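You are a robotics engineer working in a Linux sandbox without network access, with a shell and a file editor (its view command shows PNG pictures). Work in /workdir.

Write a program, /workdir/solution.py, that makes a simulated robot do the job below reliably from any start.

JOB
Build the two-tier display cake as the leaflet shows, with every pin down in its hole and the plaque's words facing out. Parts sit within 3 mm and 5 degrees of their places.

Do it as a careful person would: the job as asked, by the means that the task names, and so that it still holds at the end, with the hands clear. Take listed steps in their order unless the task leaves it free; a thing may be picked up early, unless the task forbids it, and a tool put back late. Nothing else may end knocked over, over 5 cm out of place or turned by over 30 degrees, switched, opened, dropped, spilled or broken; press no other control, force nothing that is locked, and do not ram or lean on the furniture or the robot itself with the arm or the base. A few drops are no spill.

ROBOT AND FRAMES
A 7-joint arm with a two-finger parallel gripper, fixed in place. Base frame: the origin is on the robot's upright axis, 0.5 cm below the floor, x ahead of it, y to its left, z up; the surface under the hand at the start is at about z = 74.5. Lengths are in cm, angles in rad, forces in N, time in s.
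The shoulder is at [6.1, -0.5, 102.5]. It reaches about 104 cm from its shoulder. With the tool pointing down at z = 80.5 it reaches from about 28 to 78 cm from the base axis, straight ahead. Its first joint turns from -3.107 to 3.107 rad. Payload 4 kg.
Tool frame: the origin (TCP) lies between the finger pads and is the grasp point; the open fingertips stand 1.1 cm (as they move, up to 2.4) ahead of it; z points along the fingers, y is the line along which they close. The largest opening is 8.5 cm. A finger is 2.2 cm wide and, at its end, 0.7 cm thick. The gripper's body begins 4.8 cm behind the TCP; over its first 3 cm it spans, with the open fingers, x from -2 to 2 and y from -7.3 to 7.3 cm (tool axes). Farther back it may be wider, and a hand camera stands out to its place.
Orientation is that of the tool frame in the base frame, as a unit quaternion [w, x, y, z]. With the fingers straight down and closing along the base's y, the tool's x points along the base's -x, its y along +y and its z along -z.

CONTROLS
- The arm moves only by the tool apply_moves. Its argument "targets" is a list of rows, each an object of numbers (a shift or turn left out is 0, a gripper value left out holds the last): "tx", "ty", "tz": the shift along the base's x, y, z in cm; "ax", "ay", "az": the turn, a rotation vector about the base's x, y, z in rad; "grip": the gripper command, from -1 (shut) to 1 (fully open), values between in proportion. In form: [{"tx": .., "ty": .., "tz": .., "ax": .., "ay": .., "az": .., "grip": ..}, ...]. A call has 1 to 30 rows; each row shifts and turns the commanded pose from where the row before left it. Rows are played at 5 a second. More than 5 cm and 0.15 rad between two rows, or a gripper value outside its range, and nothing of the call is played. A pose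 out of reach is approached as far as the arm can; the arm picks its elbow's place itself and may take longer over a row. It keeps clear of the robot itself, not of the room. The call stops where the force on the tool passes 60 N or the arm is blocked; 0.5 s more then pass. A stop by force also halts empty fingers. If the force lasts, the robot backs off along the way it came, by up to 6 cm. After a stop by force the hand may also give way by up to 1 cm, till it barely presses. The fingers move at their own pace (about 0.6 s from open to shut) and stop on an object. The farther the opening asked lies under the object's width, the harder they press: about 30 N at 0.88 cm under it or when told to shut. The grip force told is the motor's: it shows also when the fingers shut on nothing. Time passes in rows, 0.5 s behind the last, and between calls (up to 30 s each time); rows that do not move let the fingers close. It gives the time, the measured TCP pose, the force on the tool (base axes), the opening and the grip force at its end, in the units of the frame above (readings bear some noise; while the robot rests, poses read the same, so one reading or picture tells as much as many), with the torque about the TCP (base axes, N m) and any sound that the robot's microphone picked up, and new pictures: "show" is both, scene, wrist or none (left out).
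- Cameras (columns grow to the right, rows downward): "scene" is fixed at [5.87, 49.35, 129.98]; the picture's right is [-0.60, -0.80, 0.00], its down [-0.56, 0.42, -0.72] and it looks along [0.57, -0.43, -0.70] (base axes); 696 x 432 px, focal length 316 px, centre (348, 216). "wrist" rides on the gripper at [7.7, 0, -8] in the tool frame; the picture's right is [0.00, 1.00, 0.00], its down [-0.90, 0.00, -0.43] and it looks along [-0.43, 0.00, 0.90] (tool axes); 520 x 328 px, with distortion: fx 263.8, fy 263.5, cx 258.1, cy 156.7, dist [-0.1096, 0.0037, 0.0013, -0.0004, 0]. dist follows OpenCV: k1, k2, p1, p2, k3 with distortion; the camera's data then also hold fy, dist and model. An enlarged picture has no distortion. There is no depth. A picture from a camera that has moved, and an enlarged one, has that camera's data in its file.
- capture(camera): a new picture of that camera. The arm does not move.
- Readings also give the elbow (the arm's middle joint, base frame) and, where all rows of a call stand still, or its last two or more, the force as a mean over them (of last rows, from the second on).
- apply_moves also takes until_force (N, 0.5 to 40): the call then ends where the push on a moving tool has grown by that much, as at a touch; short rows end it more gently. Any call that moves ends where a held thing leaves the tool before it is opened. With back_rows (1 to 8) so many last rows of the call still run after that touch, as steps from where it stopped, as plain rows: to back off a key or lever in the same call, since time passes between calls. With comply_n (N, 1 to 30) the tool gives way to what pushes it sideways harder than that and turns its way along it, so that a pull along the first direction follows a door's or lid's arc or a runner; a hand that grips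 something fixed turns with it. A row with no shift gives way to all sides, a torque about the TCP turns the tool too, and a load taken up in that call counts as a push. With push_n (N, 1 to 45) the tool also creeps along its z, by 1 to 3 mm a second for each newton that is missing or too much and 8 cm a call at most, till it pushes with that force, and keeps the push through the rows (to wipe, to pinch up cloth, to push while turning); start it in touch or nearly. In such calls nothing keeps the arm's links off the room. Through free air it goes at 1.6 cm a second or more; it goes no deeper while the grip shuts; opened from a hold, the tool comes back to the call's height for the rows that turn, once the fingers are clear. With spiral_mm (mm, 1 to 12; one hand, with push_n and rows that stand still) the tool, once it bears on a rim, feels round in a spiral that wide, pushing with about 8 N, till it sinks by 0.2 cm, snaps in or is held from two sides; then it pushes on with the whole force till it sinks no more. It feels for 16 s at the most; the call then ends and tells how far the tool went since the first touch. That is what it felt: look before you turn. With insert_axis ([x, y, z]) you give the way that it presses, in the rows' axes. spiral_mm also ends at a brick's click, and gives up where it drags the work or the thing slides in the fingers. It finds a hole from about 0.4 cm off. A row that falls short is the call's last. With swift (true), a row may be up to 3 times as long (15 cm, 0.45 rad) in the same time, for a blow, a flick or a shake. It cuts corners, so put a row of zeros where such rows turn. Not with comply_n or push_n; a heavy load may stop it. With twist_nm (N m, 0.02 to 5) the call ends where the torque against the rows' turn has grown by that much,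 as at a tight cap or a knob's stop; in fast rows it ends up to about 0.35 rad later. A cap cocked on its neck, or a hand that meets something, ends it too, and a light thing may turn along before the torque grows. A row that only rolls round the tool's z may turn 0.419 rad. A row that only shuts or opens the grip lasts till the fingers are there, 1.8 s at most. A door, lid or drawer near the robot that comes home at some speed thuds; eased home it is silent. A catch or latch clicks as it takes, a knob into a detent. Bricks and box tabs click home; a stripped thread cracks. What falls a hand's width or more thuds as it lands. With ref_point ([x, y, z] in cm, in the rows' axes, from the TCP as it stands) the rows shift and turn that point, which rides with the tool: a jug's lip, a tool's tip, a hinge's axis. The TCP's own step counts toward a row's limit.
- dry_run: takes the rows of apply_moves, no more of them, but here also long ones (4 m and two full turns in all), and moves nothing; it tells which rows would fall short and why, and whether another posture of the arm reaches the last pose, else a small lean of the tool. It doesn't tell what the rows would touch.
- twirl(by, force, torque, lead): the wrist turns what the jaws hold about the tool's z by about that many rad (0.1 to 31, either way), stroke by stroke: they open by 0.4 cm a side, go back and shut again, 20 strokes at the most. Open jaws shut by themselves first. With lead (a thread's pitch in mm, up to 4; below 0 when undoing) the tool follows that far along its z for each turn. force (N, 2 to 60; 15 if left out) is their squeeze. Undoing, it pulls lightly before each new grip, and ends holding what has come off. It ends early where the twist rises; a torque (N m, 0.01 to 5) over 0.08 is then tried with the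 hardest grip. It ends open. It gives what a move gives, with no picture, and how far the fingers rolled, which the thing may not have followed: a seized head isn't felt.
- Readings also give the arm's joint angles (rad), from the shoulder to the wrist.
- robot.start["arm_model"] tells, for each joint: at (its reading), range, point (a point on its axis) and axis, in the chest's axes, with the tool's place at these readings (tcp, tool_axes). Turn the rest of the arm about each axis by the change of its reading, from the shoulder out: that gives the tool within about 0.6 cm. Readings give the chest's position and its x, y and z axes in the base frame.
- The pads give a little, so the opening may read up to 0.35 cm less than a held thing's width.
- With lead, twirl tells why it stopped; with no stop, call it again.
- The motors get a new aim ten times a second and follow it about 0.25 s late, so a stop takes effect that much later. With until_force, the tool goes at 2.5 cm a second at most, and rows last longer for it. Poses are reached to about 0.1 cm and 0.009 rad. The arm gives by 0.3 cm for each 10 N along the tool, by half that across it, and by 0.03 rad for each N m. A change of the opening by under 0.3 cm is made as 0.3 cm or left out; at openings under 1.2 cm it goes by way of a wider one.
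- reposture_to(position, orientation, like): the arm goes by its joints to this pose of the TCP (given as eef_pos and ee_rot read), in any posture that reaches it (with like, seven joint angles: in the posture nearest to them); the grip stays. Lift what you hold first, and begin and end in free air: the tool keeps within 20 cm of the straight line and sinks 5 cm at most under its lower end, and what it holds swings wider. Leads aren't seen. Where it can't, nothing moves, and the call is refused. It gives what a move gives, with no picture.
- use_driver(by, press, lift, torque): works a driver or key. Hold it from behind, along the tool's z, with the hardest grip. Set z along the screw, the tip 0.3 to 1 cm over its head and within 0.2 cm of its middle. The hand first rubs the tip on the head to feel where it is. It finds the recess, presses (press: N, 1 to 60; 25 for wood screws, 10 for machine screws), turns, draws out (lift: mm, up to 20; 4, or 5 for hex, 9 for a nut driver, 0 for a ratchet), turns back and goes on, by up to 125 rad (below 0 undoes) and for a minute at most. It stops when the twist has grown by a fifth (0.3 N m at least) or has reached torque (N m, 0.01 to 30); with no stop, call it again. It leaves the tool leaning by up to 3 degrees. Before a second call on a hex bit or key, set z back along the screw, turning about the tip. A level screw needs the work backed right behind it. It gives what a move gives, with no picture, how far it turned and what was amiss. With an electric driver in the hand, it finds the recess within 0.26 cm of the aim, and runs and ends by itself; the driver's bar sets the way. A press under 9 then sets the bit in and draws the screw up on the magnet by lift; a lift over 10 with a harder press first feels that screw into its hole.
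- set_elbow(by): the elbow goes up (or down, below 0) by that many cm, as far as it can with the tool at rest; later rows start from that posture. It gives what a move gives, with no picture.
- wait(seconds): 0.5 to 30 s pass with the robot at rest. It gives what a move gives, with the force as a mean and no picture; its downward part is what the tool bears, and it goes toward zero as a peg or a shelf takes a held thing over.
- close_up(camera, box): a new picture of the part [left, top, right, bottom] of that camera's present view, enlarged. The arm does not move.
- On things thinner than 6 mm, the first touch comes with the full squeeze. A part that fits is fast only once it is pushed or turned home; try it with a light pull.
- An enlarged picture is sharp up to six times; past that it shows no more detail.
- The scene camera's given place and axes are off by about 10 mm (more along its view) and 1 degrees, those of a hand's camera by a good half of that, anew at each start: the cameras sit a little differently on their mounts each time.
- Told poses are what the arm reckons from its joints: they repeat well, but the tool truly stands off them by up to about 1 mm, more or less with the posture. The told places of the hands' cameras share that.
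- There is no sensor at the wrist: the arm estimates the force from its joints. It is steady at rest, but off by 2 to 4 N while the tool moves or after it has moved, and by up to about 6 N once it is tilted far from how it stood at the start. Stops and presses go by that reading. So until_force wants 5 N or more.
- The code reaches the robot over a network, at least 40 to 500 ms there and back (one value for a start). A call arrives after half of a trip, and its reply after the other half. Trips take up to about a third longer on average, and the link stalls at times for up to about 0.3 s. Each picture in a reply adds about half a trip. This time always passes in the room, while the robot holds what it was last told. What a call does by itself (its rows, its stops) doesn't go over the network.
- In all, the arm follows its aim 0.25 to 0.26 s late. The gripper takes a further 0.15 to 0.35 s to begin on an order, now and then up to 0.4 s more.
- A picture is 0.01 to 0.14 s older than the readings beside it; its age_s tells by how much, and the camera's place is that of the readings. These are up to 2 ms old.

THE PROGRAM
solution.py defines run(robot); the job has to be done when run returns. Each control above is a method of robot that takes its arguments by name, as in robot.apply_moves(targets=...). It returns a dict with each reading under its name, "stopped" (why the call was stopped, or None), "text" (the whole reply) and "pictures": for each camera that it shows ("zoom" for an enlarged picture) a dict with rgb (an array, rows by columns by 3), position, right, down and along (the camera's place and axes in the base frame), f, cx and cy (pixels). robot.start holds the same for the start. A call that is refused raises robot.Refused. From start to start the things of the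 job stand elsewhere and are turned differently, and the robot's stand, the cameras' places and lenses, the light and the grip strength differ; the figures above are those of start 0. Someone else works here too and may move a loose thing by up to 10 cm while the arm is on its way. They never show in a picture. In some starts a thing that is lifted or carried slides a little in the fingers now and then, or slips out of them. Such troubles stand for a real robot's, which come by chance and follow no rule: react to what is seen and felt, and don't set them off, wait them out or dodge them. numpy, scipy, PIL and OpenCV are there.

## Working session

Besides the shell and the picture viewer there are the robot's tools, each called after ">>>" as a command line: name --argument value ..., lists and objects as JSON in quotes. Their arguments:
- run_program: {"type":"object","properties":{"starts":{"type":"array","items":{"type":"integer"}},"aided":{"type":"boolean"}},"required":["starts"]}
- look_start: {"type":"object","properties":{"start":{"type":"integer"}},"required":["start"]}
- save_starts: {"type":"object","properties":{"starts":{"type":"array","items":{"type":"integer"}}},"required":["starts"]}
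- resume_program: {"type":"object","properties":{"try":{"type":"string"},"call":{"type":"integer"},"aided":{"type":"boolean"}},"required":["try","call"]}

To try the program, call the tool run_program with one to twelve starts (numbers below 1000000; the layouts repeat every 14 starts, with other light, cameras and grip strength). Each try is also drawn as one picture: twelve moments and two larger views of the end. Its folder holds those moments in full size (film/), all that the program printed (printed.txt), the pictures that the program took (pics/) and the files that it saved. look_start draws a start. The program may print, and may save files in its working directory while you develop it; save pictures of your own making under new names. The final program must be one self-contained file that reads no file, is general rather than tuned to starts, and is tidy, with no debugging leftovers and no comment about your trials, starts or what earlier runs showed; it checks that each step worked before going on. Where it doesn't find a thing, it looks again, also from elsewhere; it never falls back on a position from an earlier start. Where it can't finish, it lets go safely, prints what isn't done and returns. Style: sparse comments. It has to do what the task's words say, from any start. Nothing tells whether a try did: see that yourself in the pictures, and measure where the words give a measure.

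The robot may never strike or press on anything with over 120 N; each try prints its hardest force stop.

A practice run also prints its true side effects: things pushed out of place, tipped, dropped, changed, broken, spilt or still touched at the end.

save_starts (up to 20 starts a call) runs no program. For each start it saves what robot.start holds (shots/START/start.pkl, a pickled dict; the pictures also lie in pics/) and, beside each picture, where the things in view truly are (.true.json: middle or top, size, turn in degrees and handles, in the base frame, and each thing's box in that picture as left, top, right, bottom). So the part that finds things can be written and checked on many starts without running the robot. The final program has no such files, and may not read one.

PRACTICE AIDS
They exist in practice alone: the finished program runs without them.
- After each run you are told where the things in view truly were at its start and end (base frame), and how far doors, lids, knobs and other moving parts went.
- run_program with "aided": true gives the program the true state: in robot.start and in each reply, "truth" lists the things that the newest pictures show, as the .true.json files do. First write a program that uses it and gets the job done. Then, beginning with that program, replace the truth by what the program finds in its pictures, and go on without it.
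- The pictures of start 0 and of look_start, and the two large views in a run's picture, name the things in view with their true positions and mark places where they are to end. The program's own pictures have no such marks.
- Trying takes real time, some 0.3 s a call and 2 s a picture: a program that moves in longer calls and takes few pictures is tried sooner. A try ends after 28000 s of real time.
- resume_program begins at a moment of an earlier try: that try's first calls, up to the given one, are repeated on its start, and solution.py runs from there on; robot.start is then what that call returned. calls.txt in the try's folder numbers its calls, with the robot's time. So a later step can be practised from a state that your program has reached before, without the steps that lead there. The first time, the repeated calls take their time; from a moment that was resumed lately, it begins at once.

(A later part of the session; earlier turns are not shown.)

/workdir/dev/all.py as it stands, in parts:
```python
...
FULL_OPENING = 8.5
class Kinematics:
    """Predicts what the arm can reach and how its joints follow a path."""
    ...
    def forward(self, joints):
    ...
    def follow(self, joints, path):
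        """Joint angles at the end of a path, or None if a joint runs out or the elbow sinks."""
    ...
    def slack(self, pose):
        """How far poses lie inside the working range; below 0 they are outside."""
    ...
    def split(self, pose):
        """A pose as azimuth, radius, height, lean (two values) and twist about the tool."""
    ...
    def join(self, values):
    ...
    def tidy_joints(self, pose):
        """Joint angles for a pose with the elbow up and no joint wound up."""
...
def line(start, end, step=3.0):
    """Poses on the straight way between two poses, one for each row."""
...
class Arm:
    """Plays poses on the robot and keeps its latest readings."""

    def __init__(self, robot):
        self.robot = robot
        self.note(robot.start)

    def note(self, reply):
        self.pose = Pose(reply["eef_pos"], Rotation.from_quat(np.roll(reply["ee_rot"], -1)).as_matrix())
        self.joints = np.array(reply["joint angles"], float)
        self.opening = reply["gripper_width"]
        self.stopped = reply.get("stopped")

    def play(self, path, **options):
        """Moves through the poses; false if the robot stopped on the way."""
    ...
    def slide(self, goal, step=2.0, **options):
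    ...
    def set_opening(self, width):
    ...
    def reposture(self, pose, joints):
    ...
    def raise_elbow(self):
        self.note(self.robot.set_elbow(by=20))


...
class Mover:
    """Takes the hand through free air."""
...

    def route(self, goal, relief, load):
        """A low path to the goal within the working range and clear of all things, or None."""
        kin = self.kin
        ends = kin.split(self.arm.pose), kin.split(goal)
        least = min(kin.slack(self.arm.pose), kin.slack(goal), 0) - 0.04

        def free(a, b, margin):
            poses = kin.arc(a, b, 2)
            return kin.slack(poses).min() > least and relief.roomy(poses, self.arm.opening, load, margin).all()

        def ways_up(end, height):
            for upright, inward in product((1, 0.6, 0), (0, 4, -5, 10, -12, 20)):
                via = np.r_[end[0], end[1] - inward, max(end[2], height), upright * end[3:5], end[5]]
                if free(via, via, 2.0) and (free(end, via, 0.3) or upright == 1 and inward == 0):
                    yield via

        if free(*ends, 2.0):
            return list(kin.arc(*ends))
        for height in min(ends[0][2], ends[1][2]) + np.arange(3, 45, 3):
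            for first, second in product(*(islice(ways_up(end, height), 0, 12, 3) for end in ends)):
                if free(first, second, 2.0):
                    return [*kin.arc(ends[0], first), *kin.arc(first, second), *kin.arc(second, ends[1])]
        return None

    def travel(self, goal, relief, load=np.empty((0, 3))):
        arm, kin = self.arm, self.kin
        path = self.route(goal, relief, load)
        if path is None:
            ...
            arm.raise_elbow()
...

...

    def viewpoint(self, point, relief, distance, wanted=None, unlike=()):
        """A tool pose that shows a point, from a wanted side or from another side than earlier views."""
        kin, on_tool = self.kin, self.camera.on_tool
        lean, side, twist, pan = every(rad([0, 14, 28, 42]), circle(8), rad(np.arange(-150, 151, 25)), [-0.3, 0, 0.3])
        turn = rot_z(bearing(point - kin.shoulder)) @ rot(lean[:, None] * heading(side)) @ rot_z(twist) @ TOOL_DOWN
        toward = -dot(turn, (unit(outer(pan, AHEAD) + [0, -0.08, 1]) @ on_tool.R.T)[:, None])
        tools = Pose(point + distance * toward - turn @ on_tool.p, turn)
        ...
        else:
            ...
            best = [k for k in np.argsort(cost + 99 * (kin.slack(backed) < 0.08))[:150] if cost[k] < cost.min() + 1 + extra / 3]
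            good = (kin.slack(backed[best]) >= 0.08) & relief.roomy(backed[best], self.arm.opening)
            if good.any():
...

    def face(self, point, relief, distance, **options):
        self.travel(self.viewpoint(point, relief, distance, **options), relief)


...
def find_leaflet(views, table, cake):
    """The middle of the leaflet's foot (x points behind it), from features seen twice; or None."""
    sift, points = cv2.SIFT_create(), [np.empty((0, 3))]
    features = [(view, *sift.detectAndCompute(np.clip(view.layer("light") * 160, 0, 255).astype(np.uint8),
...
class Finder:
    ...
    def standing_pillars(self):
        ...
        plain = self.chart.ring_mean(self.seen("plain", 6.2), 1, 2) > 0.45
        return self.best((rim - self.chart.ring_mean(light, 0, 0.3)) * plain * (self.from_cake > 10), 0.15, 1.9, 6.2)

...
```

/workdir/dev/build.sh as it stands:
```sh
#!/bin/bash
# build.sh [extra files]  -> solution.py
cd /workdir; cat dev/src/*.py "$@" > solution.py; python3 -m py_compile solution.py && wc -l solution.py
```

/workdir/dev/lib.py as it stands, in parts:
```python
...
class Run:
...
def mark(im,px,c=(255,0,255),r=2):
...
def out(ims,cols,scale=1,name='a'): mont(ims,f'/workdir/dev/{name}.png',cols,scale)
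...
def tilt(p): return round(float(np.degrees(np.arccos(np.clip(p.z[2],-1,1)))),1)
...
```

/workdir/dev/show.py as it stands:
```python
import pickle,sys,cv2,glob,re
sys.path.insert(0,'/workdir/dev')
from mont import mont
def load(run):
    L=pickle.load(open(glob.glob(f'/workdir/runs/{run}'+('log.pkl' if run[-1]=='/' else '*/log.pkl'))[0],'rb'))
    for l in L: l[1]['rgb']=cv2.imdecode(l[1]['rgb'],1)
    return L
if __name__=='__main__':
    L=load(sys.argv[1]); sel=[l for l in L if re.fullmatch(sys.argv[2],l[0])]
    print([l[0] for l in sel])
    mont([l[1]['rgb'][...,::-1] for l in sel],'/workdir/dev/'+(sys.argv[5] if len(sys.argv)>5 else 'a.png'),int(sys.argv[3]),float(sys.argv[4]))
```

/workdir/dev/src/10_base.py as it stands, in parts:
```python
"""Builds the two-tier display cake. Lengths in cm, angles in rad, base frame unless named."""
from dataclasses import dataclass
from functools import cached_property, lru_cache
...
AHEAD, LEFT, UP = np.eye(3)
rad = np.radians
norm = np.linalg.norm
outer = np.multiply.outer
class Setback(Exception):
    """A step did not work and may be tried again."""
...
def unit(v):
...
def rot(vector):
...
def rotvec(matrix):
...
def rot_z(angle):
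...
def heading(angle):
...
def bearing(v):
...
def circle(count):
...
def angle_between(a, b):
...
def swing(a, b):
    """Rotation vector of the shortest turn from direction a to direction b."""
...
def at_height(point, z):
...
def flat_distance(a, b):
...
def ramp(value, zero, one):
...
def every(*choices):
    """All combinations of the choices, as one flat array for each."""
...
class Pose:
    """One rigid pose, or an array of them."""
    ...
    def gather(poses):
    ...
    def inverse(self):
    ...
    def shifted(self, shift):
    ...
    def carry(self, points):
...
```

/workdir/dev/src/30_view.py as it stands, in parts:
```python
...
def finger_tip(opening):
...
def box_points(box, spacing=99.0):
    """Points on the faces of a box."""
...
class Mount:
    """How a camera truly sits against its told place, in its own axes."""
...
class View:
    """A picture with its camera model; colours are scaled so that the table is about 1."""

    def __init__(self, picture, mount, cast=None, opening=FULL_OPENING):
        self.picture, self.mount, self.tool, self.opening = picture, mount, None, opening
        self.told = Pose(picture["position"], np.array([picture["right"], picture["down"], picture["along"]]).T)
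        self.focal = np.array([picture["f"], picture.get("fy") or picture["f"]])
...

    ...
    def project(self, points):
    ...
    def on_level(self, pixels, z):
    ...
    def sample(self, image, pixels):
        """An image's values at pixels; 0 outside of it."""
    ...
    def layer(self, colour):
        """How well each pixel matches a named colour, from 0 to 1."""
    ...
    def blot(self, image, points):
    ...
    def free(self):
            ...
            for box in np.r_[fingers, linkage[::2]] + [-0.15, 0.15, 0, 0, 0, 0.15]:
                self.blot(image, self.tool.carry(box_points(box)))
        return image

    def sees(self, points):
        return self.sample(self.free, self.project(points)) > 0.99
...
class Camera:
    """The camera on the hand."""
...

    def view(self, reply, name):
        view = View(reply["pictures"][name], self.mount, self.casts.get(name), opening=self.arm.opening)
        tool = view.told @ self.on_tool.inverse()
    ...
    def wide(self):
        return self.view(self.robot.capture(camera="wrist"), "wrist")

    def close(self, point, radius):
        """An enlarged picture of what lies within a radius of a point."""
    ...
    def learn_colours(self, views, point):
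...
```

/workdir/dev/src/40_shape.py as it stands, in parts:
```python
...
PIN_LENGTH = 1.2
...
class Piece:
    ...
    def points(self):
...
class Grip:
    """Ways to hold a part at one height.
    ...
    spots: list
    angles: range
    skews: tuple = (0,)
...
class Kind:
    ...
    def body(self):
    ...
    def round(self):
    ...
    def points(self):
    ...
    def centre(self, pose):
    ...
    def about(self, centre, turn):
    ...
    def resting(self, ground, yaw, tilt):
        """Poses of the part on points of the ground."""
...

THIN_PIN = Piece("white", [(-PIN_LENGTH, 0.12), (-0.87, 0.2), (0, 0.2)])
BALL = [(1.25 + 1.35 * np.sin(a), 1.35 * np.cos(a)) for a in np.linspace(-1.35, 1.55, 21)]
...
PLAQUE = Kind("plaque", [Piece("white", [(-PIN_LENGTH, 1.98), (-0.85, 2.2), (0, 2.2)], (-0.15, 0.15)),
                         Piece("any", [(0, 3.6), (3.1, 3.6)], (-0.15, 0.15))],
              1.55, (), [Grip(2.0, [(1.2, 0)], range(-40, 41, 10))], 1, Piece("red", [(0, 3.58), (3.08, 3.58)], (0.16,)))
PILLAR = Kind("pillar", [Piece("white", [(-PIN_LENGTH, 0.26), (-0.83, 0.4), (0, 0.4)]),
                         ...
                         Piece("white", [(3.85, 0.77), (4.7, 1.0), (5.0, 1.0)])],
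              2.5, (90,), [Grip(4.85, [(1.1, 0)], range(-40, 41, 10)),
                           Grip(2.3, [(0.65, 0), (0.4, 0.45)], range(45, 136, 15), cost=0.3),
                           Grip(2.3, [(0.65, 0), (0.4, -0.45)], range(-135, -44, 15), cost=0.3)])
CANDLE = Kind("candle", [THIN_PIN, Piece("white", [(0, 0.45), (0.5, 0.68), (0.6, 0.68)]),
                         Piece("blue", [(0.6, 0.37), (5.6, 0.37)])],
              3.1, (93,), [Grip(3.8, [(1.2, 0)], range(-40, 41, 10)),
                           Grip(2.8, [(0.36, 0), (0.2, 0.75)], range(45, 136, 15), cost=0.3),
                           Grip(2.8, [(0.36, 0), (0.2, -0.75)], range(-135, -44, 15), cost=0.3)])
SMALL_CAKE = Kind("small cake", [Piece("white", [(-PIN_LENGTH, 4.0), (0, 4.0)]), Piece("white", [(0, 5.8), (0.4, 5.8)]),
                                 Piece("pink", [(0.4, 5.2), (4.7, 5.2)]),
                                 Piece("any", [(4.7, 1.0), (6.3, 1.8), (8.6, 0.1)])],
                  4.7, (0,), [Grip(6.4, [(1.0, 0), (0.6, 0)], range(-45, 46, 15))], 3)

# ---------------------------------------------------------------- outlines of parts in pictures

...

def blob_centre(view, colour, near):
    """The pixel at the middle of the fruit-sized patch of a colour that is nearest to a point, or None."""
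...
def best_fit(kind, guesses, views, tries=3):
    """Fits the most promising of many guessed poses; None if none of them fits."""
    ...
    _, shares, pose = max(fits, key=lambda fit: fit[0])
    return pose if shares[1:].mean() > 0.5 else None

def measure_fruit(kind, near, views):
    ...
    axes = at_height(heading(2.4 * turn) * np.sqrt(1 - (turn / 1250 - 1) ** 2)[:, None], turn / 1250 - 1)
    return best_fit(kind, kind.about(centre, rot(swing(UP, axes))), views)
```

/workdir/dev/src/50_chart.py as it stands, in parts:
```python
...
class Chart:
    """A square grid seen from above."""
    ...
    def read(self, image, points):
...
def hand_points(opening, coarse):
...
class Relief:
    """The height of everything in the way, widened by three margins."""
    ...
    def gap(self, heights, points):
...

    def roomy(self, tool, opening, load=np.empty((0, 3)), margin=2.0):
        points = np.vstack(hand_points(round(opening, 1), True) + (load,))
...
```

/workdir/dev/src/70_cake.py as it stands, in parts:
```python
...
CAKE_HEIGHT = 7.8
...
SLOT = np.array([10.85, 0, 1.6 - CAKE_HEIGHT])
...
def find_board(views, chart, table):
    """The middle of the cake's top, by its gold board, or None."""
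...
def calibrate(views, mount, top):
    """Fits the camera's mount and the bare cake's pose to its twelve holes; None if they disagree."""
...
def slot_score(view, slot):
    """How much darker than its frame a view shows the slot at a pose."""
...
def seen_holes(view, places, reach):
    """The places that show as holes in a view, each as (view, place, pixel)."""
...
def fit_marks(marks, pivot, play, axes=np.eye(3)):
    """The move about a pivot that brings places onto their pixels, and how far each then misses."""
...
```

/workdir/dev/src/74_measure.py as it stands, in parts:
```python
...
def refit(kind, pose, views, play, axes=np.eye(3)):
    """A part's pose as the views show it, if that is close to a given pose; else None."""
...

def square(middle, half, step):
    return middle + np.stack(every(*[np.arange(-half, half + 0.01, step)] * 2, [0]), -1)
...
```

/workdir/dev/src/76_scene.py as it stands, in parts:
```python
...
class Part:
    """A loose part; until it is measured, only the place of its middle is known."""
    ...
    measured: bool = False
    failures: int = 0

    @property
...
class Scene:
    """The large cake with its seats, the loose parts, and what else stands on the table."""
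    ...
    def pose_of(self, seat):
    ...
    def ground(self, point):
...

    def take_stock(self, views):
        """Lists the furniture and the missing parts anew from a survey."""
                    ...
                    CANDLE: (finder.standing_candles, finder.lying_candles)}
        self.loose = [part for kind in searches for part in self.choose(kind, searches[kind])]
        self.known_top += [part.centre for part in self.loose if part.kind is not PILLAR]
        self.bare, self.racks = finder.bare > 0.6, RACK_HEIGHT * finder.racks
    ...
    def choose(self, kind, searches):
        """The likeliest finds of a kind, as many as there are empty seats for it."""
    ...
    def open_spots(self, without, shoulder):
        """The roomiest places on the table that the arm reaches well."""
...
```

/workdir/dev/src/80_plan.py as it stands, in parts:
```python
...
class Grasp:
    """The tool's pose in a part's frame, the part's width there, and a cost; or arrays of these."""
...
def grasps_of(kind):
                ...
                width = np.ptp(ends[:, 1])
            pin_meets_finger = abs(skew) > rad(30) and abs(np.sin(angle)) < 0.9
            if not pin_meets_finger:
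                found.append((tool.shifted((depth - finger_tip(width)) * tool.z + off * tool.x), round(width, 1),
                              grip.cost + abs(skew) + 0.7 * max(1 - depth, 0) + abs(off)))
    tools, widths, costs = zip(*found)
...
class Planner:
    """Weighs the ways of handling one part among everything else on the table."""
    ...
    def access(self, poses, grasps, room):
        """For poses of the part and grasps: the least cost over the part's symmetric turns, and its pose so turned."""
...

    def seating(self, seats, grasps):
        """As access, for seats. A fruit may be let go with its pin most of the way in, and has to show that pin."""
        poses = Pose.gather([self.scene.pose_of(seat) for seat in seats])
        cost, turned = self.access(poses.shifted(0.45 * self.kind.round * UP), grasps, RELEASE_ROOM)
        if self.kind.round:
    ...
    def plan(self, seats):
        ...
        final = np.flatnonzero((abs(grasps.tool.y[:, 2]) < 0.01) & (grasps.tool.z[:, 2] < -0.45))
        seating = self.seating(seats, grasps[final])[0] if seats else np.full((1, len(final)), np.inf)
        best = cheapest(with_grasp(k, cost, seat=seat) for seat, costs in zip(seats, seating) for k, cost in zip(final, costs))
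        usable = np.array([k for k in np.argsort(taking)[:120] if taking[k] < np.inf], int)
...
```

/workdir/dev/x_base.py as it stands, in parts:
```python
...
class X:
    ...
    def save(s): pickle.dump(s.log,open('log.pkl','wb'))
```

```bash
cd /workdir && cat > dev/ed.py <<'E'
def sub(p,a,b,c=1):
    import glob
    p=glob.glob('/workdir/dev/src/'+p+'*')[0]; s=open(p).read(); assert a in s,(p,a); open(p,'w').write(s.replace(a,b) if c==0 else s.replace(a,b,c))
def cut(p,a,b,new):
    "replace from marker a up to (not including) marker b"
    import glob
    p=glob.glob('/workdir/dev/src/'+p+'*')[0]; s=open(p).read(); i=s.index(a); j=s.index(b,i+1) if b else len(s); open(p,'w').write(s[:i]+new+s[j:])
E
cd dev && python3 - <<'E'
from ed import *
sub('10_','from dataclasses','from contextlib import suppress\nfrom dataclasses')
sub('40_','''                           Grip(2.3, [(0.65, 0), (0.4, 0.45)], range(45, 136, 15), cost=0.3),
                           Grip(2.3, [(0.65, 0), (0.4, -0.45)], range(-135, -44, 15), cost=0.3)])''','''                              Grip(2.3, [(0.65, 0), (0.4, 0.45)], FROM_THE_SIDE, cost=0.3)])''')
sub('40_','2.5, (90,)','2.5, (0, 90)')
sub('40_','''                           Grip(2.8, [(0.36, 0), (0.2, 0.75)], range(45, 136, 15), cost=0.3),
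                           Grip(2.8, [(0.36, 0), (0.2, -0.75)], range(-135, -44, 15), cost=0.3)])''','''                           Grip(2.8, [(0.36, 0), (0.2, 0.75)], FROM_THE_SIDE, cost=0.3)])''')
sub('40_','Grip(3.8,','Grip(4.3,')
sub('40_','THIN_PIN = Piece','FROM_THE_SIDE = [sign * angle for angle in range(45, 136, 15) for sign in (1, -1)]\nTHIN_PIN = Piece')
sub('40_','    angles: range','    angles: list')
sub('80_','''            pin_meets_finger =''','''            tool = tool.shifted((depth - finger_tip(width)) * tool.z + off * np.sign(np.sin(2 * angle)) * tool.x)
            pin_meets_finger =''')
sub('80_','''found.append((tool.shifted((depth - finger_tip(width)) * tool.z + off * tool.x), round(width, 1),
                              grip.cost''','''found.append((tool, round(width, 1), grip.cost''')
sub('40_','return pose if shares[1:].mean() > 0.5 else None','return pose if shares[1:].mean() > 0.5 and (shares[0] > 0.4 or not kind.round) else None')
sub('40_','''    return best_fit(kind, kind.about(centre, rot(swing(UP, axes))), views)
''','''    pose = best_fit(kind, kind.about(centre, rot(swing(UP, axes))), views)
    if pose is None and len(seen) > 3:  # a pin that shows from no side is in a hole
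        return refit(kind, kind.about(centre, np.eye(3)), views, [1, 1, 1, 0.01, 0.01, 0.01])
    return pose
''')
s=open('src/40_shape.py').read(); i=s.index('def blob_centre'); tail=s[i:]; open('src/40_shape.py','w').write(s[:i])
sub('74_','def square(',tail+'def square(')
# camera: mask the load
sub('30_','''        self.picture, self.mount, self.tool, self.opening = picture, mount, None, opening
''','''        self.picture, self.mount, self.tool, self.opening, self.load = picture, mount, None, opening, load
''')
sub('30_','cast=None, opening=FULL_OPENING):','cast=None, opening=FULL_OPENING, load=NOTHING):')
sub('30_','''                self.blot(image, self.tool.carry(box_points(box)))
''','''                self.blot(image, self.tool.carry(box_points(box)))
        if len(self.load):
            self.blot(image, self.tool.carry(self.load))
''')
sub('30_','''    def view(self, reply, name):
        view = View(reply["pictures"][name], self.mount, self.casts.get(name), opening=self.arm.opening)''','''    def view(self, reply, name, load=NOTHING):
        view = View(reply["pictures"][name], self.mount, self.casts.get(name), self.arm.opening, load)''')
sub('30_','capture(camera="wrist"), "wrist")','capture(camera="wrist"), "wrist", self.arm.load)')
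sub('10_','rad = np.radians','NOTHING = np.empty((0, 3))\nrad = np.radians')
sub('20_','''keeps its latest readings."""

    def __init__(self, robot):
        self.robot = robot
''','''keeps its latest readings; load outlines what it holds, in the tool frame."""

    def __init__(self, robot):
        self.robot, self.load = robot, NOTHING
''')
sub('50_','load=np.empty((0, 3))','load=NOTHING')
sub('72_','[np.empty((0, 3))]','[NOTHING]')
sub('60_','def route(self, goal, relief, load):','def route(self, goal, relief):')
sub('60_','self.arm.opening, load, margin','self.arm.opening, self.arm.load, margin')
cut('60_','    def travel(','    def viewpoint','''    def travel(self, goal, relief):
        arm, kin = self.arm, self.kin
        path = self.route(goal, relief)
        if path is None:
            raise Setback("there is no free way for the hand")
        if kin.follow(arm.joints, path) is None or (abs(arm.joints[2]) > 0.9 and not len(arm.load)):
            arm.raise_elbow()
        if kin.follow(arm.joints, path) is None:
            self.untwist(goal, relief)
            path = self.route(goal, relief)
        if not (path and arm.play(path)):
            raise Setback(f"the arm stopped on its way ({arm.stopped})")

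    def untwist(self, goal, relief):
        """Goes by the joints, high above everything, to a tidy posture on the goal's side."""
        arm, kin = self.arm, self.kin
        here, there = (kin.join([azimuth, 54, kin.shoulder[2] + 7, 0, 0, twist])
                       for azimuth, *_, twist in (kin.split(arm.pose), kin.split(goal)))
        arm.play(self.route(here, relief) or line(arm.pose, here))
        for _ in range(3):
            if arm.pose.p[2] > kin.shoulder[2] - 2:
                with suppress(arm.robot.Refused):
                    return arm.reposture(there, kin.tidy_joints(there))
            unwound = rot(-0.9 * arm.joints[6] * kin.forward(arm.joints)[2][6]) @ arm.pose.R
            arm.slide(Pose(at_height(arm.pose.p, there.p[2]), unwound))
            arm.raise_elbow()
            there = there.shifted(4 * UP)
        raise Setback("the arm finds no better posture")

''')
sub('60_','''        lean, side, twist, pan = every(rad([0, 14, 28, 42]), circle(8), rad(np.arange(-150, 151, 25)), [-0.3, 0, 0.3])
''','''        pans, row = ([-0.55, 0.55], -0.28) if len(self.arm.load) else ([-0.3, 0, 0.3], -0.08)
        lean, side, twist, pan = every(rad([0, 14, 28, 42]), circle(8), rad(np.arange(-150, 151, 25)), pans)
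''')
sub('60_','[0, -0.08, 1]','[0, row, 1]')
sub('60_','relief.roomy(backed[best], self.arm.opening)','relief.roomy(backed[best], self.arm.opening, self.arm.load)')
cut('60_','    def face(',None,'''    def look_at(self, point, relief, distance, radius=None, **options):
        """A wide view toward a point, or a close one of what lies within a radius of it."""
        self.travel(self.viewpoint(point, relief, distance, **options), relief)
        return self.camera.close(point, radius) if radius else self.camera.wide()


''')
sub('20_','''        self.note(self.robot.set_elbow(by=20))''','''        with suppress(self.robot.Refused):
            self.note(self.robot.set_elbow(by=20))''')
sub('76_','''    failures: int = 0
''','')
sub('76_','''    def take_stock(''','''    def seat_under(self, kind, pose):
        """The seat in which a part at this pose sits, or None."""
        for seat in self.seats:
            due = self.pose_of(seat)
            if seat.kind is kind and norm(kind.centre(pose) - kind.centre(due)) < 0.28 \\
                    and angle_between(pose.z, UP) < rad(4.5) and (kind is not PLAQUE or pose.x @ due.x > 0.99):
                return seat
        return None

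    def landmarks(self):
        """The seats on the uppermost top."""
        upper = any(seat.filled for seat in self.seats if seat.kind is SMALL_CAKE)
        return [seat for seat in self.seats if (seat.kind is CANDLE) == upper and seat.kind.symmetry > 3]

    def track_cake(self, views):
        """Refines the cake's pose by its holes and the parts in them; false if they are not where expected."""
        self.cake = Pose(at_height(self.cake.p, self.table + CAKE_HEIGHT), self.cake.R)
        marks, expected = [], 0
        for view in views:
            seats = [seat for seat in self.landmarks() if view.sees(self.pose_of(seat).p[None])[0]]
            expected += len(seats)
            marks += seen_holes(view, np.array([self.pose_of(seat).p for seat in seats if not seat.filled]), 0.9)
            for seat in filter(lambda seat: seat.filled, seats):
                due, foot = self.pose_of(seat), Pose(min(seat.kind.middle, 1.25) * UP)
                if pose := refit(seat.kind, due, [view], [0.3, 0.3, 0.03, 0.02, 0.02, 0.01]):
                    marks.append((view, (due @ foot).p, view.project((pose @ foot).p)))
        if len(marks) < 2:
            return False
        move, misses = fit_marks(marks, self.cake.p, np.array([1, 1, 0.08, 1e-5, 1e-5, 0.015]))
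        trace("track", len(marks), expected, (move @ self.cake).p - self.cake.p, misses)
        if (misses < 0.2).sum() < max(2, 0.45 * expected):
            return False
        self.cake = move @ self.cake
        return True

    def match_cake(self, views, top):
        """Takes the pose near a rough middle in which most of the cake's holes and fruit show."""
        turns = self.cake.R @ rot_z(rad(np.arange(-58, 59, 2)))
        guesses, score = Pose.gather([Pose(square(top, 1.8, 0.2)[:, None], turns)]), 0
        for view in views:
            holes = view.holes(top)
            for seat in self.seats:
                places = (guesses @ Pose(seat.place)).p
                if seat.filled and seat.kind.round:
                    rim = places[:, None] + seat.kind.middle * UP + 1.1 * heading(circle(8))
                    score += view.sample(view.layer(seat.kind.body.colour), view.project(rim)).mean(1)
                elif not seat.filled and seat in self.landmarks() and len(holes):
                    score += ramp(flat_distance(places[:, None], view.on_level(holes, places[0, 2])).min(1), 0.8, 0)
        self.cake = guesses[np.argmax(score)]

    def take_stock(''')
E
cat > src/85_survey.py <<'E'
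# ---------------------------------------------------------------- looking over the table

ROUGH_TABLE_HEIGHT = 74.5


class Surveyor:
    """Moves the camera about to set up the scene and to keep it current."""

    def __init__(self, mover):
        self.mover, self.arm, self.camera, self.kin = mover, mover.arm, mover.camera, mover.kin
        self.scene = None

    def sweep(self, azimuth, table, relief):
        views = []
        offsets = rad(np.linspace(-65, 65, 6))
        if self.kin.split(self.arm.pose)[0] > azimuth:
            offsets = offsets[::-1]
        for radius, lean, way in ((50, 24, 1), (60, 42, -1)):
            for offset in offsets[::way]:
                with suppress(Setback):
                    self.mover.travel(self.kin.join([azimuth + offset, radius, table + 30, 0, -rad(lean), 0]), relief)
                    views.append(self.camera.wide())
        return views

    def look_around(self, point, relief, distance, slope, turn=0.0):
        sides = bearing(point - self.kin.shoulder) + turn + circle(4)
        return [self.mover.look_at(point, relief, distance, wanted=UP + slope * heading(side)) for side in sides]

    def set_up(self, overview):
        """Finds the bare cake, calibrates the camera on it, and takes stock of the table."""
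        chart, table = Chart(30 * AHEAD, 90), ROUGH_TABLE_HEIGHT
        relief = Relief(chart, np.full(chart.points.shape[:2], table + 16))
        top = find_board([overview], chart, table)
        with suppress(Setback):
            self.mover.untwist(self.kin.join([self.kin.split(self.arm.pose)[0], 50, table + 30, 0, 0, 0]), relief)
        for turn in (0.0, 0.8, -0.8, 0.4):
            views = self.sweep(turn if top is None else bearing(top - self.kin.shoulder), table, relief)
            top = find_board(views, chart, table)
            if top is not None:
                views += self.look_around(top, relief, 28, 0.55, turn)
                self.camera.learn_colours(views[-4:], top)
                if cake := calibrate(views, self.camera.mount, top):
                    self.scene = Scene(cake, find_leaflet(views, cake.p[2] - CAKE_HEIGHT, cake.p))
                    self.scene.take_stock(views)
                    self.find_slot()
                    return
        raise Setback("the large cake was not found")

    def find_slot(self):
        """Turns the cake's frame to the one of three possible sides that has the slot."""
        scene = self.scene
        cakes, relief = scene.cake @ Pose(R=rot_z(circle(3))), scene.relief()
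        scores = [slot_score(self.mover.look_at(slot.p, relief, 26, 6, wanted=UP + 0.15 * slot.x), slot)
                  for slot in cakes @ Pose(SLOT)]
        trace("slot", np.array(scores))
        scene.cake = cakes[np.argmax(scores)]

    def find_cake_again(self):
        scene = self.scene
        heights, before = scene.heights(), scene.cake
        around = flat_distance(scene.chart.points, before.p)
        relief = Relief(scene.chart, np.maximum(heights, heights[around < 9].max() * (around < 20)))
        for turn in (0.0, 0.8, 0.4):
            views = self.look_around(scene.cake.p, relief, 36, 0.5, turn)
            top = find_board(views, Chart(scene.cake.p, 35), scene.table)
            scene.match_cake(views, scene.cake.p if top is None else top)
            if scene.track_cake(views):
                if not scene.seats[0].filled and flat_distance(scene.cake.p, before.p) > 1:
                    self.find_slot()
                return
        raise Setback("the large cake was not found again")

    def survey(self):
        scene = self.scene
        self.find_cake_again()
        relief = Relief(scene.chart, np.maximum(scene.heights(), scene.table + 12))
        self.arm.set_opening(FULL_OPENING)
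        scene.take_stock(self.sweep(bearing(scene.cake.p - self.kin.shoulder), scene.table, relief))

    def measure(self, part):
        """Measures a loose part from close by, and the fruit next to it."""
        scene, relief, views = self.scene, self.scene.relief(), []
        beside = [other for other in scene.loose if other.kind.round and other is not part and not other.measured
                  and flat_distance(other.centre, part.centre) < 7]
        radius = max([part.kind.reach + 2] + [flat_distance(other.centre, part.centre) + 2 for other in beside])
        for count in range(1, 5):
            views.append(self.mover.look_at(part.centre, relief, 20, radius, unlike=views))
            if count >= (4 if part.kind is PLAQUE else 2):
                if pose := measure(part.kind, part.centre, scene.ground(part.centre), views):
                    break
        else:
            scene.false_finds.append((part.kind, part.centre))
            raise Setback(f"a {part.kind.name} is not where it was seen")
        part.pose, part.measured = pose, True
        trace("measured", part, count)
        for other in beside:
            pose = measure_fruit(other.kind, other.centre, views[:3])
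            if pose and norm(other.kind.centre(pose) - other.centre) < 1.2:
                other.pose, other.measured = pose, True
                trace("  beside", other)


E
cat > src/90_job.py <<'E'
# ---------------------------------------------------------------- handling

SQUEEZE = 0.9
HOVER = 7.0
PROBES = [(0, 0), (0, 0), (0.3, 0), (-0.3, 0), (0, 0.3), (0, -0.3)]


def way_up(tool):
    """Upward, along the faces of the pads."""
    return unit(UP - tool.y * tool.y[2])


class Hand:
    """Takes, carries and sets down one part at a time."""

    def __init__(self, surveyor):
        self.surveyor, self.mover, self.scene = surveyor, surveyor.mover, surveyor.scene
        self.arm, self.camera, self.kin = surveyor.arm, surveyor.camera, surveyor.kin
        self.part = self.grasp = None

    def held_pose(self):
        return self.arm.pose @ self.grasp.tool.inverse()

    def hold(self, part, grasp):
        self.part, self.grasp = part, grasp
        self.arm.load = grasp.tool.inverse().carry(part.kind.points) if part else NOTHING

    def go_above(self, tool, relief):
        stops = tool.shifted(outer([4.0, 6.0, 8.0, 11.0], way_up(tool)))
        roomy = relief.roomy(stops, self.arm.opening, self.arm.load)
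        self.mover.travel(stops[roomy.argmax() if roomy.any() else 2], relief)

    def take(self, part, plan):
        arm, kind, tool = self.arm, part.kind, plan.tool
        arm.set_opening(plan.grasp.width + plan.room)
        self.go_above(tool, self.scene.relief())
        above = arm.pose
        try:
            if not arm.slide(tool.shifted(2.5 * way_up(tool)), until_force=12):
                raise Setback(f"something is in the way to a {kind.name}")
            view = self.camera.close(part.centre, kind.reach + 0.7)
            seen = refit(kind, part.pose, [view], [0.1, 0.1, 0.03, 0.01, 0.01, 0.01])
            if seen is None:
                raise Setback(f"a {kind.name} has been moved")
            shift = kind.centre(seen) - part.centre
            trace("last look", shift @ tool.R)
            part.pose, tool = part.pose.shifted(shift), tool.shifted(shift)
            arm.play(tool.shifted(outer(np.linspace(2.3, 0, 8), way_up(tool))), until_force=8)
            if norm(arm.pose.p - tool.p) > 0.35:
                raise Setback(f"the fingers did not get down to a {kind.name}")
            if arm.stopped:
                arm.slide(arm.pose.shifted(0.2 * UP))
            arm.set_opening(plan.grasp.width - SQUEEZE)
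            trace("gripped", arm.opening, plan.grasp.width, (arm.pose.p - tool.p) @ tool.R)
            if abs(arm.opening - plan.grasp.width + 0.05) > 0.45:
                arm.set_opening(max(arm.opening, plan.grasp.width) + plan.room)
                raise Setback(f"the fingers missed a {kind.name}")
        except Setback:
            arm.slide(above)
            raise
        in_part = part.pose.inverse() @ arm.pose
        self.scene.loose.remove(part)
        self.hold(part, Grasp(in_part.shifted(in_part.y * ((plan.grasp.tool.p * 0 + (part.pose.inverse() @ tool).p - in_part.p) @ in_part.y)), plan.grasp.width))
        arm.play(arm.pose.shifted(outer([0.3, 0.7, 1.2, 1.8, 2.8, 4.0], UP)))
        self.check_grasp()

    def check_grasp(self):
        """Sees how the part lies in the fingers now."""
        kind, pose = self.part.kind, self.held_pose()
        if self.arm.opening < self.grasp.width - 0.55:
            self.hold(None, None)
            raise Setback(f"a {kind.name} slipped out of the fingers")
        view = self.camera.close(kind.centre(pose), kind.reach + 0.5)
        pose = self.held_pose()
        seen = refit(kind, pose, [view], [0.08, 0.04, 0.08, 0.05, 0.015, 0.05], self.arm.pose.R)
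        if seen is None:
            raise Setback(f"a {kind.name} has shifted in the fingers")
        trace("in hand", Part(kind, seen), (kind.centre(seen) - kind.centre(pose)) @ self.arm.pose.R, np.degrees(rotvec(seen.R @ pose.R.T) @ self.arm.pose.R))
        self.hold(self.part, Grasp(seen.inverse() @ self.arm.pose, self.grasp.width))

    def feel_down(self, pose, start, end):
        """Lowers the held part between two heights above a pose; gives the height at which it touched, or None."""
        tool = pose @ self.grasp.tool
        if self.arm.slide(tool.shifted((start + 0.1) * UP), until_force=12):
            self.arm.play(tool.shifted(outer(np.arange(start, end, -0.12), UP)), until_force=7)
        trace("felt", self.arm.pose.p - tool.p, bool(self.arm.stopped), "F")
        return self.arm.pose.p[2] - tool.p[2] if self.arm.stopped else None

    def let_go(self):
        arm = self.arm
        arm.set_opening(self.grasp.width + RELEASE_ROOM)
        self.hold(None, None)
        arm.play(arm.pose.shifted(outer([0.4, 1.0, 1.8, 2.8, 4.2, 6.0], way_up(arm.pose))))

    def put_down(self, first_choice):
        part, planner = self.part, Planner(self.kin, self.scene, self.part)
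        rest = planner.put_down(self.grasp, first_choice)
        if rest is None:
            raise Setback(f"there is no place to put a {part.kind.name} down")
        self.go_above(rest @ self.grasp.tool, planner.relief)
        self.feel_down(rest, 0.6 if part.kind.round else 1.6, 0.0)
        self.scene.loose.insert(0, Part(part.kind, self.held_pose()))
        self.let_go()

    def hover(self, seat, turn):
        """Brings the part over its seat and looks at both; gives the pose that the part is to take."""
        scene, kind = self.scene, self.part.kind
        for looked_around in (False, True):
            planner = Planner(self.kin, scene, self.part)
            cost, turned = planner.seating((scene.pose_of(seat) @ Pose(R=rot_z(turn)))[None], self.grasp[None])
            if cost.min() == np.inf:
                raise Setback(f"a {kind.name} cannot be seated as it is held")
            on_cake = scene.cake.inverse() @ turned[0, 0]
            self.mover.travel((turned[0, 0] @ self.grasp.tool).shifted((HOVER - min(seat.place[2], 0)) * UP), planner.relief)
            self.check_grasp()
            if scene.track_cake([self.camera.wide()]) or looked_around:
                return scene.cake @ on_cake
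            self.surveyor.find_cake_again()

    def pins_meet_pillars(self, goal):
        """Feels whether the small cake's hidden pins, turned a little aside, come down on the pillars' rims."""
        aside = goal @ Pose(R=rot_z(rad(13.5)))
        height = self.feel_down(aside, PIN_LENGTH + 0.4, 0.35)
        self.arm.slide((aside @ self.grasp.tool).shifted((PIN_LENGTH + 0.6) * UP), 0.5)
        return height is not None

    def insert(self, seat):
        arm, kind, turn = self.arm, self.part.kind, 0.0
        for along, across in PROBES:
            goal = self.hover(seat, turn)
            above = arm.pose
            goal = goal.shifted(along * unit(np.cross(UP, above.y)) + across * unit(at_height(above.y, 0)))
            if kind is SMALL_CAKE and not self.pins_meet_pillars(goal):
                turn += rad(60)
            else:
                height = self.feel_down(goal, PIN_LENGTH + 0.4, -0.75)
                if height is not None and -0.45 < height < 0.55:
                    break
            arm.slide(arm.pose.shifted(4 * UP), 0.7)
        else:
            raise Setback(f"a {kind.name} does not go into its seat")
        arm.slide(arm.pose.shifted(0.2 * UP))
        self.let_go()
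        pose = refit(kind, goal, [self.camera.close(kind.centre(goal), kind.reach + 0.7)], [0.1, 0.1, 0.3, 0.04, 0.04, 0.02])
        seat.filled = pose is not None and self.scene.seat_under(kind, pose) is seat
        trace("seated", seat.filled, Part(kind, goal), pose and pose.p - goal.p)
        if not seat.filled:
            self.scene.loose.insert(0, Part(kind, goal))


# ---------------------------------------------------------------- the job

class Builder:
    """Works through the leaflet."""

    def __init__(self, surveyor):
        self.surveyor, self.scene, self.hand = surveyor, surveyor.scene, Hand(surveyor)

    def plan(self, part, seats):
        plan = Planner(self.surveyor.kin, self.scene, part).plan(seats)
        trace("plan", plan)
        return plan

    def advance(self, seats):
        """Takes one part a step closer to one of some empty seats of its kind."""
        scene, kind = self.scene, seats[0].kind
        part = next((part for part in scene.loose if part.kind is kind), None)
        if part is None:
            raise Setback(f"no loose {kind.name} is in sight")
        self.surveyor.measure(part)
        scene.loose.remove(part)
        if seat := scene.seat_under(kind, part.pose):
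            seat.filled = True
            return
        scene.loose.append(part)
        plan = self.plan(part, seats)
        if plan.cost == np.inf:
            part, plan = self.obstacle_beside(part)
        self.hand.take(part, plan)
        if plan.seat:
            self.hand.insert(plan.seat)
        else:
            self.hand.put_down(plan.rest)

    def obstacle_beside(self, part):
        """A neighbour of a part that can be moved away, with the plan for that."""
        for other in sorted(self.scene.loose, key=lambda other: flat_distance(other.centre, part.centre)):
            if other is not part and flat_distance(other.centre, part.centre) < 7 + other.kind.reach:
                self.surveyor.measure(other)
                if (plan := self.plan(other, [])).cost < np.inf:
                    return other, plan
        raise Setback(f"a {part.kind.name} cannot be gripped where it lies")

    def recover(self):
        if self.hand.part:
            self.hand.put_down(self.hand.part.pose)
        self.surveyor.survey()

    def fill(self, kind):
        seats, setback = [seat for seat in self.scene.seats if seat.kind is kind], None
        for _ in range(8 + 5 * len(seats)):
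            empty = [seat for seat in seats if not seat.filled]
            if not empty:
                return
            try:
                if setback:
                    self.recover()
                setback = self.advance(empty)
            except Setback as error:
                setback = error
                trace("SETBACK", error)
        raise Setback(setback or f"a {kind.name} could not be seated")

    def build(self):
        for kind in dict.fromkeys(seat.kind for seat in self.scene.seats):
            self.fill(kind)


def run(robot):
    arm = Arm(robot)
    surveyor = Surveyor(Mover(arm, Camera(robot, arm), Kinematics(robot.start)))
    surveyor.set_up(View(robot.start["pictures"]["scene"], Mount()))
    trace("scene", surveyor)
    Builder(surveyor).build()
E
python3 - <<'E'
from ed import *
sub('90_','(plan.grasp.tool.p * 0 + (part','((part')
sub('80_','''    def seating(self, seats, grasps):''','''    def seating(self, poses, grasps):''')
sub('80_','''        poses = Pose.gather([self.scene.pose_of(seat) for seat in seats])
''','')
sub('80_','''        seating = self.seating(seats, grasps[final])[0] if seats else np.full((1, len(final)), np.inf)
''','''        seating = np.full((1, len(final)), np.inf)
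        if seats:
            seating = self.seating(Pose.gather([self.scene.pose_of(seat) for seat in seats]), grasps[final])[0]
''')
sub('76_','''        self.loose = [part for kind in searches for part in self.choose(kind, searches[kind])]
''','''        self.loose = sorted((part for kind in searches for part in self.choose(kind, searches[kind])),
                            key=lambda part: norm(part.centre[:2]))
''')
E
cat > x_dev.py <<'E'


import pickle, time, sys, traceback
LOG=[]; SPY=[None]; STATE=[]; SV=[None]; CONS=sys.stdout
np.set_printoptions(precision=2,suppress=True,linewidth=200)
class Spy:
    def __init__(s,robot):
        s.r=robot; s.start=robot.start; s.Refused=robot.Refused; s.n=0; s.opening=robot.start['gripper_width']; s.truth=robot.start.get('truth'); s.t=0; s.last=robot.start
        for k,p in robot.start['pictures'].items(): s.keep('start_'+k,p)
    def keep(s,tag,p):
        q=dict(p); q['rgb']=cv2.imencode('.png',p['rgb'])[1]; LOG.append((tag,q,s.n,None,s.opening,s.truth))
    def __getattr__(s,name):
        def f(**k):
            try: r=getattr(s.r,name)(**k)
            except s.Refused as e: trace('REFUSED',name,str(e)[:150]); raise
            s.n+=1; s.opening=r.get('gripper_width',s.opening); s.t=r.get('t',s.t)
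            if 'ft_force' in r: s.last=r
            if name in('reposture_to','set_elbow'): trace(name,np.array(r['joint angles']))
            if r.get('stopped') and k.get('until_force',0)!=7: trace('STOP',r['stopped'][:150],r.get('eef_pos'),'F')
            for l in r.get('text','').split('\n'):
                if 'sound' in l.lower() or 'heard' in l.lower(): trace('SOUND',l[:150])
            for p in (r.get('pictures') or {}).values():
                s.truth=r.get('truth'); s.keep('/'.join(x.name for x in traceback.extract_stack()[-4:-1]),p); p['index']=len(LOG)-1
            return r
        return f
TNAME={'strawberry':'wax strawberry','pillar':'cake pillar','candle':'birthday candle','small cake':'small display cake','plaque':'plaque'}
TMID={'strawberry':1.05,'pillar':1.9,'candle':2.5,'small cake':3.7,'plaque':.95}
def xtilt(p): return round(float(np.degrees(angle_between(p.z,UP))),1)
def xfmt(a):
    if isinstance(a,str) and a=='F': return 'F'+str(np.array(SPY[0].last['ft_force']).round(1))
    if isinstance(a,Part):
        s=f'{a.kind.name} {a.centre} tilt {xtilt(a.pose)}'; c=a.pose.p+a.pose.z*TMID.get(a.kind.name,.7)
        T=[t for t in (SPY[0].truth or []) if TNAME.get(a.kind.name,a.kind.name) in t['name'] and 'centre' in t]
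        if T:
            t=min(T,key=lambda t:norm(t['centre']-c)); s+=f" <true {np.array(t['centre'])-c} tilt {t.get('tilt')}>"
        return s
    if isinstance(a,Plan):
        if a.cost==np.inf: return 'NONE'
        g=a.grasp.tool
        return f"cost {a.cost:.2f} lean {180-xtilt(a.tool):.0f} gamma {np.degrees(np.arctan2(-g.x[2],-g.z[2])):.0f} skew {np.degrees(np.arcsin(g.y[2])):.0f} gc {a.grasp.cost:.2f} room {a.room} "+(f'seat {a.seat.place}' if a.seat else f'HOP {a.rest.p} tilt {xtilt(a.rest)}')
    if isinstance(a,Surveyor):
        SV[0]=a; return f'{a.scene.cake.p} {np.degrees(bearing(a.scene.cake.x)):.1f} '+'; '.join(f'{p.kind.name[:5]}{p.centre.round(1)}' for p in a.scene.loose)
    return str(a)
def trace(*a):
    s=f'[{SPY[0].n} p{len(LOG)-1} t{SPY[0].t:.0f}] '+' '.join(xfmt(x) for x in a); print(s,flush=True)
    if a[0] in('SETBACK','END'): print(s[:160],file=CONS)
    if SV[0] and a[0] in('scene','plan','SETBACK','in hand','track','measured','seated','END','stock'):
        sc=SV[0].scene; P=lambda p:p and (p.p,p.R); c=SV[0].camera
        STATE.append(dict(tag=a[0],n=SPY[0].n,pic=len(LOG)-1,cake=P(sc.cake),table=sc.table,leaflet=P(sc.leaflet),filled=[s.filled for s in sc.seats],loose=[(p.kind.name,P(p.pose),p.measured) for p in sc.loose],
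            part=[(x.kind.name,P(x.pose)) for x in a if isinstance(x,Part)],arm=(P(SV[0].arm.pose),SV[0].arm.joints,SV[0].arm.opening,SV[0].arm.load),
            maps=(sc.chart.corner,[cv2.imencode('.png',(m*8.).astype(np.uint8))[1] for m in(sc.racks,sc.furniture,sc.bare)],list(sc.known_top)) if a[0] in('scene','stock') else None))
        if a[0]=='scene': np.save('cal.npy',np.r_[c.mount.shift,rotvec(c.mount.turn),sc.cake.p,bearing(sc.cake.x),c.casts['wrist'],c.casts['zoom'],c.on_tool.p,rotvec(c.on_tool.R)])
xrun=run
def run(robot):
    sys.stdout=open('out.txt','w'); SPY[0]=robot=Spy(robot); t=time.time()
    try: xrun(robot)
    except Exception: traceback.print_exc(file=sys.stdout); print(traceback.format_exc()[-300:],file=CONS)
    trace('END',SV[0] and sum(s.filled for s in SV[0].scene.seats),'real',round(time.time()-t),'cpu',round(time.process_time()))
    pickle.dump(LOG,open('log.pkl','wb')); pickle.dump((STATE,{k:v for k,v in robot.start.items() if k!='pictures'}),open('state.pkl','wb')); sys.stdout.flush()
E
cd /workdir
dev/build.sh dev/x_dev.py; df -h /workdir | tail -1
```

```text
1891 solution.py
/dev/vda        252G  1.9G   80G   3% /
```

```bash
cd /workdir && cat >> dev/lib.py <<'E'
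def trace(*a): pass
def fplan(a):
    if a.cost==np.inf: return 'NONE'
    g=a.grasp.tool
    return f"cost {a.cost:.2f} lean {180-tilt(a.tool):.0f} gamma {np.degrees(np.arctan2(-g.x[2],-g.z[2])):.0f} skew {np.degrees(np.arcsin(g.y[2])):.0f} gc {a.grasp.cost:.2f} room {a.room} "+(f'seat {a.seat.place}' if a.seat else f'HOP {a.rest.p} tilt {tilt(a.rest)}')
E
cat > dev/t2.py <<'E'
from lib import *
import pickle
kin=Kinematics(pickle.load(open('shots/28/start.pkl','rb')))
r=Run('013_start28'); V=[r.view(i) for i in range(2,16)]; t=time.time()
sc=Scene(r.cake@Pose(R=rot_z(circle(3)[2])),find_leaflet(V,r.table,r.cake.p)); sc.take_stock(V); print(time.time()-t)
for p in sc.loose:
    if p.kind.round: p.pose=p.kind.resting(at_height(p.centre,r.table),np.random.rand()*6,np.random.choice(p.kind.rests))
    if p.kind is PLAQUE: p.pose=Pose(p.pose.p,rot_z(3.))
    p.measured=True
for p in sc.loose:
    t=time.time(); pl=Planner(kin,sc,p).plan([s for s in sc.seats if s.kind is p.kind]); print(p.kind.name,p.centre,tilt(p.pose),fplan(pl),round(time.time()-t,1))
H=sc.heights()-r.table; im=cv2.applyColorMap(np.clip(H*25,0,255).astype(np.uint8),cv2.COLORMAP_TURBO); im[sc.bare&(H<.1)]=120
for s in sc.open_spots(None,kin.shoulder): mark(im,((s-sc.chart.corner)/.25)[1::-1],r=5)
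out([im[::-1,::-1]],1)
E
python3 dev/t2.py
```

```text
10.10728144645691
pillar [37.77 16.77 79.93] 0.0 cost 0.00 lean 0 gamma -0 skew 0 gc 0.00 room 1.3 seat [1.8  3.12 0.  ] 0.1
candle [43.27  1.27 78.83] 0.0 cost 0.04 lean 10 gamma -10 skew 0 gc 0.00 room 1.3 seat [3.2  1.85 9.7 ] 0.2
candle [43.77 -3.48 78.83] 0.0 cost 0.11 lean 10 gamma -10 skew 0 gc 0.00 room 1.3 seat [3.2  1.85 9.7 ] 0.2
candle [ 41.02 -17.73  78.83] 0.0 cost 0.05 lean 0 gamma -0 skew 0 gc 0.00 room 1.3 seat [3.2  1.85 9.7 ] 0.2
strawberry [37.27 25.02 75.05] 110.0 cost 7.60 lean 3 gamma -112 skew -40 gc 1.03 room 1.3 HOP [57.74 38.96 75.47] tilt 110.0 0.3
candle [44.27 -7.98 78.83] 0.0 cost 0.06 lean 0 gamma -0 skew 0 gc 0.00 room 1.3 seat [3.2  1.85 9.7 ] 0.1
candle [ 45.02 -12.48  78.83] 0.0 cost 0.00 lean 0 gamma -0 skew 0 gc 0.00 room 1.3 seat [3.2  1.85 9.7 ] 0.2
candle [ 45.52 -16.98  78.83] 0.0 cost 0.07 lean 10 gamma 10 skew 0 gc 0.00 room 1.3 seat [3.2  1.85 9.7 ] 0.2
orange melon ball [26.52 40.77 75.08] 180.0 cost 6.54 lean 52 gamma 128 skew 0 gc 0.33 room 1.3 HOP [32.9  33.85 74.97] tilt 85.0 1.1
green melon ball [32.52 44.27 75.08] 60.0 cost 5.25 lean 19 gamma 68 skew 40 gc 1.03 room 1.3 HOP [32.58 33.31 74.45] tilt 60.0 0.4
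pillar [55.27 -7.23 79.93] 0.0 cost 0.00 lean 0 gamma -0 skew 0 gc 0.00 room 1.3 seat [1.8  3.12 0.  ] 0.1
strawberry [47.77 36.02 75.05] 110.0 cost 7.47 lean 4 gamma 113 skew 28 gc 0.82 room 1.3 HOP [57.74 38.96 75.47] tilt 110.0 0.3
pillar [ 54.52 -26.73  79.93] 0.0 cost 0.00 lean 0 gamma -0 skew 0 gc 0.00 room 1.3 seat [1.8  3.12 0.  ] 0.1
green melon ball [48.27 39.77 75.08] 85.0 NONE 0.2
plaque [ 61.34 -14.36  77.63] 0.0 NONE 0.0
small cake [65.77  0.77 79.63] 0.0 cost 0.00 lean 0 gamma -0 skew 0 gc 0.00 room 1.3 seat [0. 0. 5.] 0.1
orange melon ball [33.52 57.77 75.08] 180.0 cost 11.41 lean 22 gamma 158 skew 0 gc 0.09 room 1.3 HOP [40.63 35.39 76.09] tilt 144.0 1.5
orange melon ball [60.27 45.77 75.08] 144.0 cost 5.03 lean 46 gamma 98 skew 0 gc 0.33 room 1.3 HOP [32.58 33.31 74.45] tilt 60.0 0.9
strawberry [54.52 55.52 75.05] 110.0 cost 6.89 lean 17 gamma -127 skew 0 gc 0.09 room 1.3 HOP [57.74 38.96 75.47] tilt 110.0 0.3
green melon ball [66.77 46.02 75.08] 180.0 cost 11.34 lean 23 gamma -157 skew 0 gc 0.33 room 1.3 HOP [54.38 47.15 76.09] tilt 144.0 1.1
```

```bash
cd /workdir && cat >> dev/t2.py <<'E'
p=[p for p in sc.loose if p.kind is PLAQUE][0]; P=Planner(kin,sc,p); G=grasps_of(PLAQUE)
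print(P.access(p.pose[None],G,1.3)[0]); print(P.seating(sc.pose_of(sc.seats[0])[None],G)[0]); print(kin.slack(p.pose@G.tool),G.width)
E
python3 dev/t2.py | tail -4
```

```text
green melon ball [66.77 46.02 75.08] 180.0 cost 6.84 lean 52 gamma 128 skew 0 gc 0.33 room 1.3 HOP [32.9  33.85 74.97] tilt 85.0 0.9
[[ inf  inf  inf  inf  inf  inf  inf 0.07  inf 0.    inf 0.02  inf 0.31  inf  inf  inf  inf]]
[[inf inf inf inf inf inf inf inf inf inf inf inf inf inf inf inf inf inf]]
[-0.32 -0.59 -0.3  -0.19 -0.3  -0.04 -0.3   0.28 -0.28  0.6  -0.24  0.64 -0.09  0.3  -0.19 -0.03 -0.59 -0.32] [7.2 7.2 7.2 7.2 7.2 7.2 7.2 7.2 7.2 7.2 7.2 7.2 7.2 7.2 7.2 7.2 7.2 7.2]
```

View /workdir/dev/a.png

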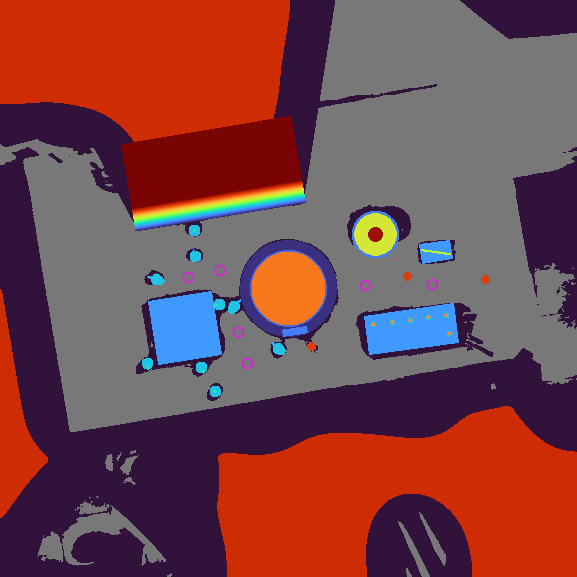

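```bash
cd /workdir && cat >> dev/t2.py <<'E'
T=sc.pose_of(sc.seats[0])@G.tool; f,b=hand_points(8.0,False); R=P.relief
print(kin.slack(T)[1::2],R.gap(R.tight,T.carry(f))[1::2],R.gap(R.near,T.carry(b))[1::2],sep='\n')
for k in (7,9,11,13):
    W=T[k].carry(b); i=(W[:,2]-sc.chart.read(R.near,W)).argmin(); print(b[i],sc.cake.inverse().carry(W[i:i+1]))
E
python3 dev/t2.py | tail -7
```

```text
[-0.26 -0.33 -0.12 -0.05  0.22  0.48  0.74  0.66  0.42]
[ 1.51  1.84  1.95  2.19  2.28  2.1   1.95 -2.36 -3.19]
[-3.57 -3.05 -1.7  -0.71  0.57 -1.32 -1.69 -2.15 -3.52]
[-1.8   4.32 -4.4 ] [[13.45  4.32  0.19]]
[ 1.8  0.  -4.4] [[9.05 0.   0.57]]
[ 1.4  4.  -2.8] [[ 8.92  4.   -1.32]]
[ 1.4  4.  -2.8] [[ 8.45  4.   -1.69]]
```

```bash
cd /workdir/dev && python3 - <<'E'
from ed import *
sub('72_','0.15, 1.9, 6.2)','0.15, 1.9, 3.7)')
sub('40_','Grip(2.0, [(1.2, 0)], range(-40, 41, 10))','Grip(2.3, [(1.2, 0), (0.7, 0)], range(-40, 41, 5))')
E
cd ..; python3 dev/t2.py | grep plaque; dev/build.sh dev/x_dev.py
```

```text
plaque [ 61.34 -14.36  77.63] 0.0 cost 0.78 lean 0 gamma -0 skew 0 gc 0.00 room 1.3 seat [10.85  0.   -6.2 ] 0.0
1891 solution.py
```

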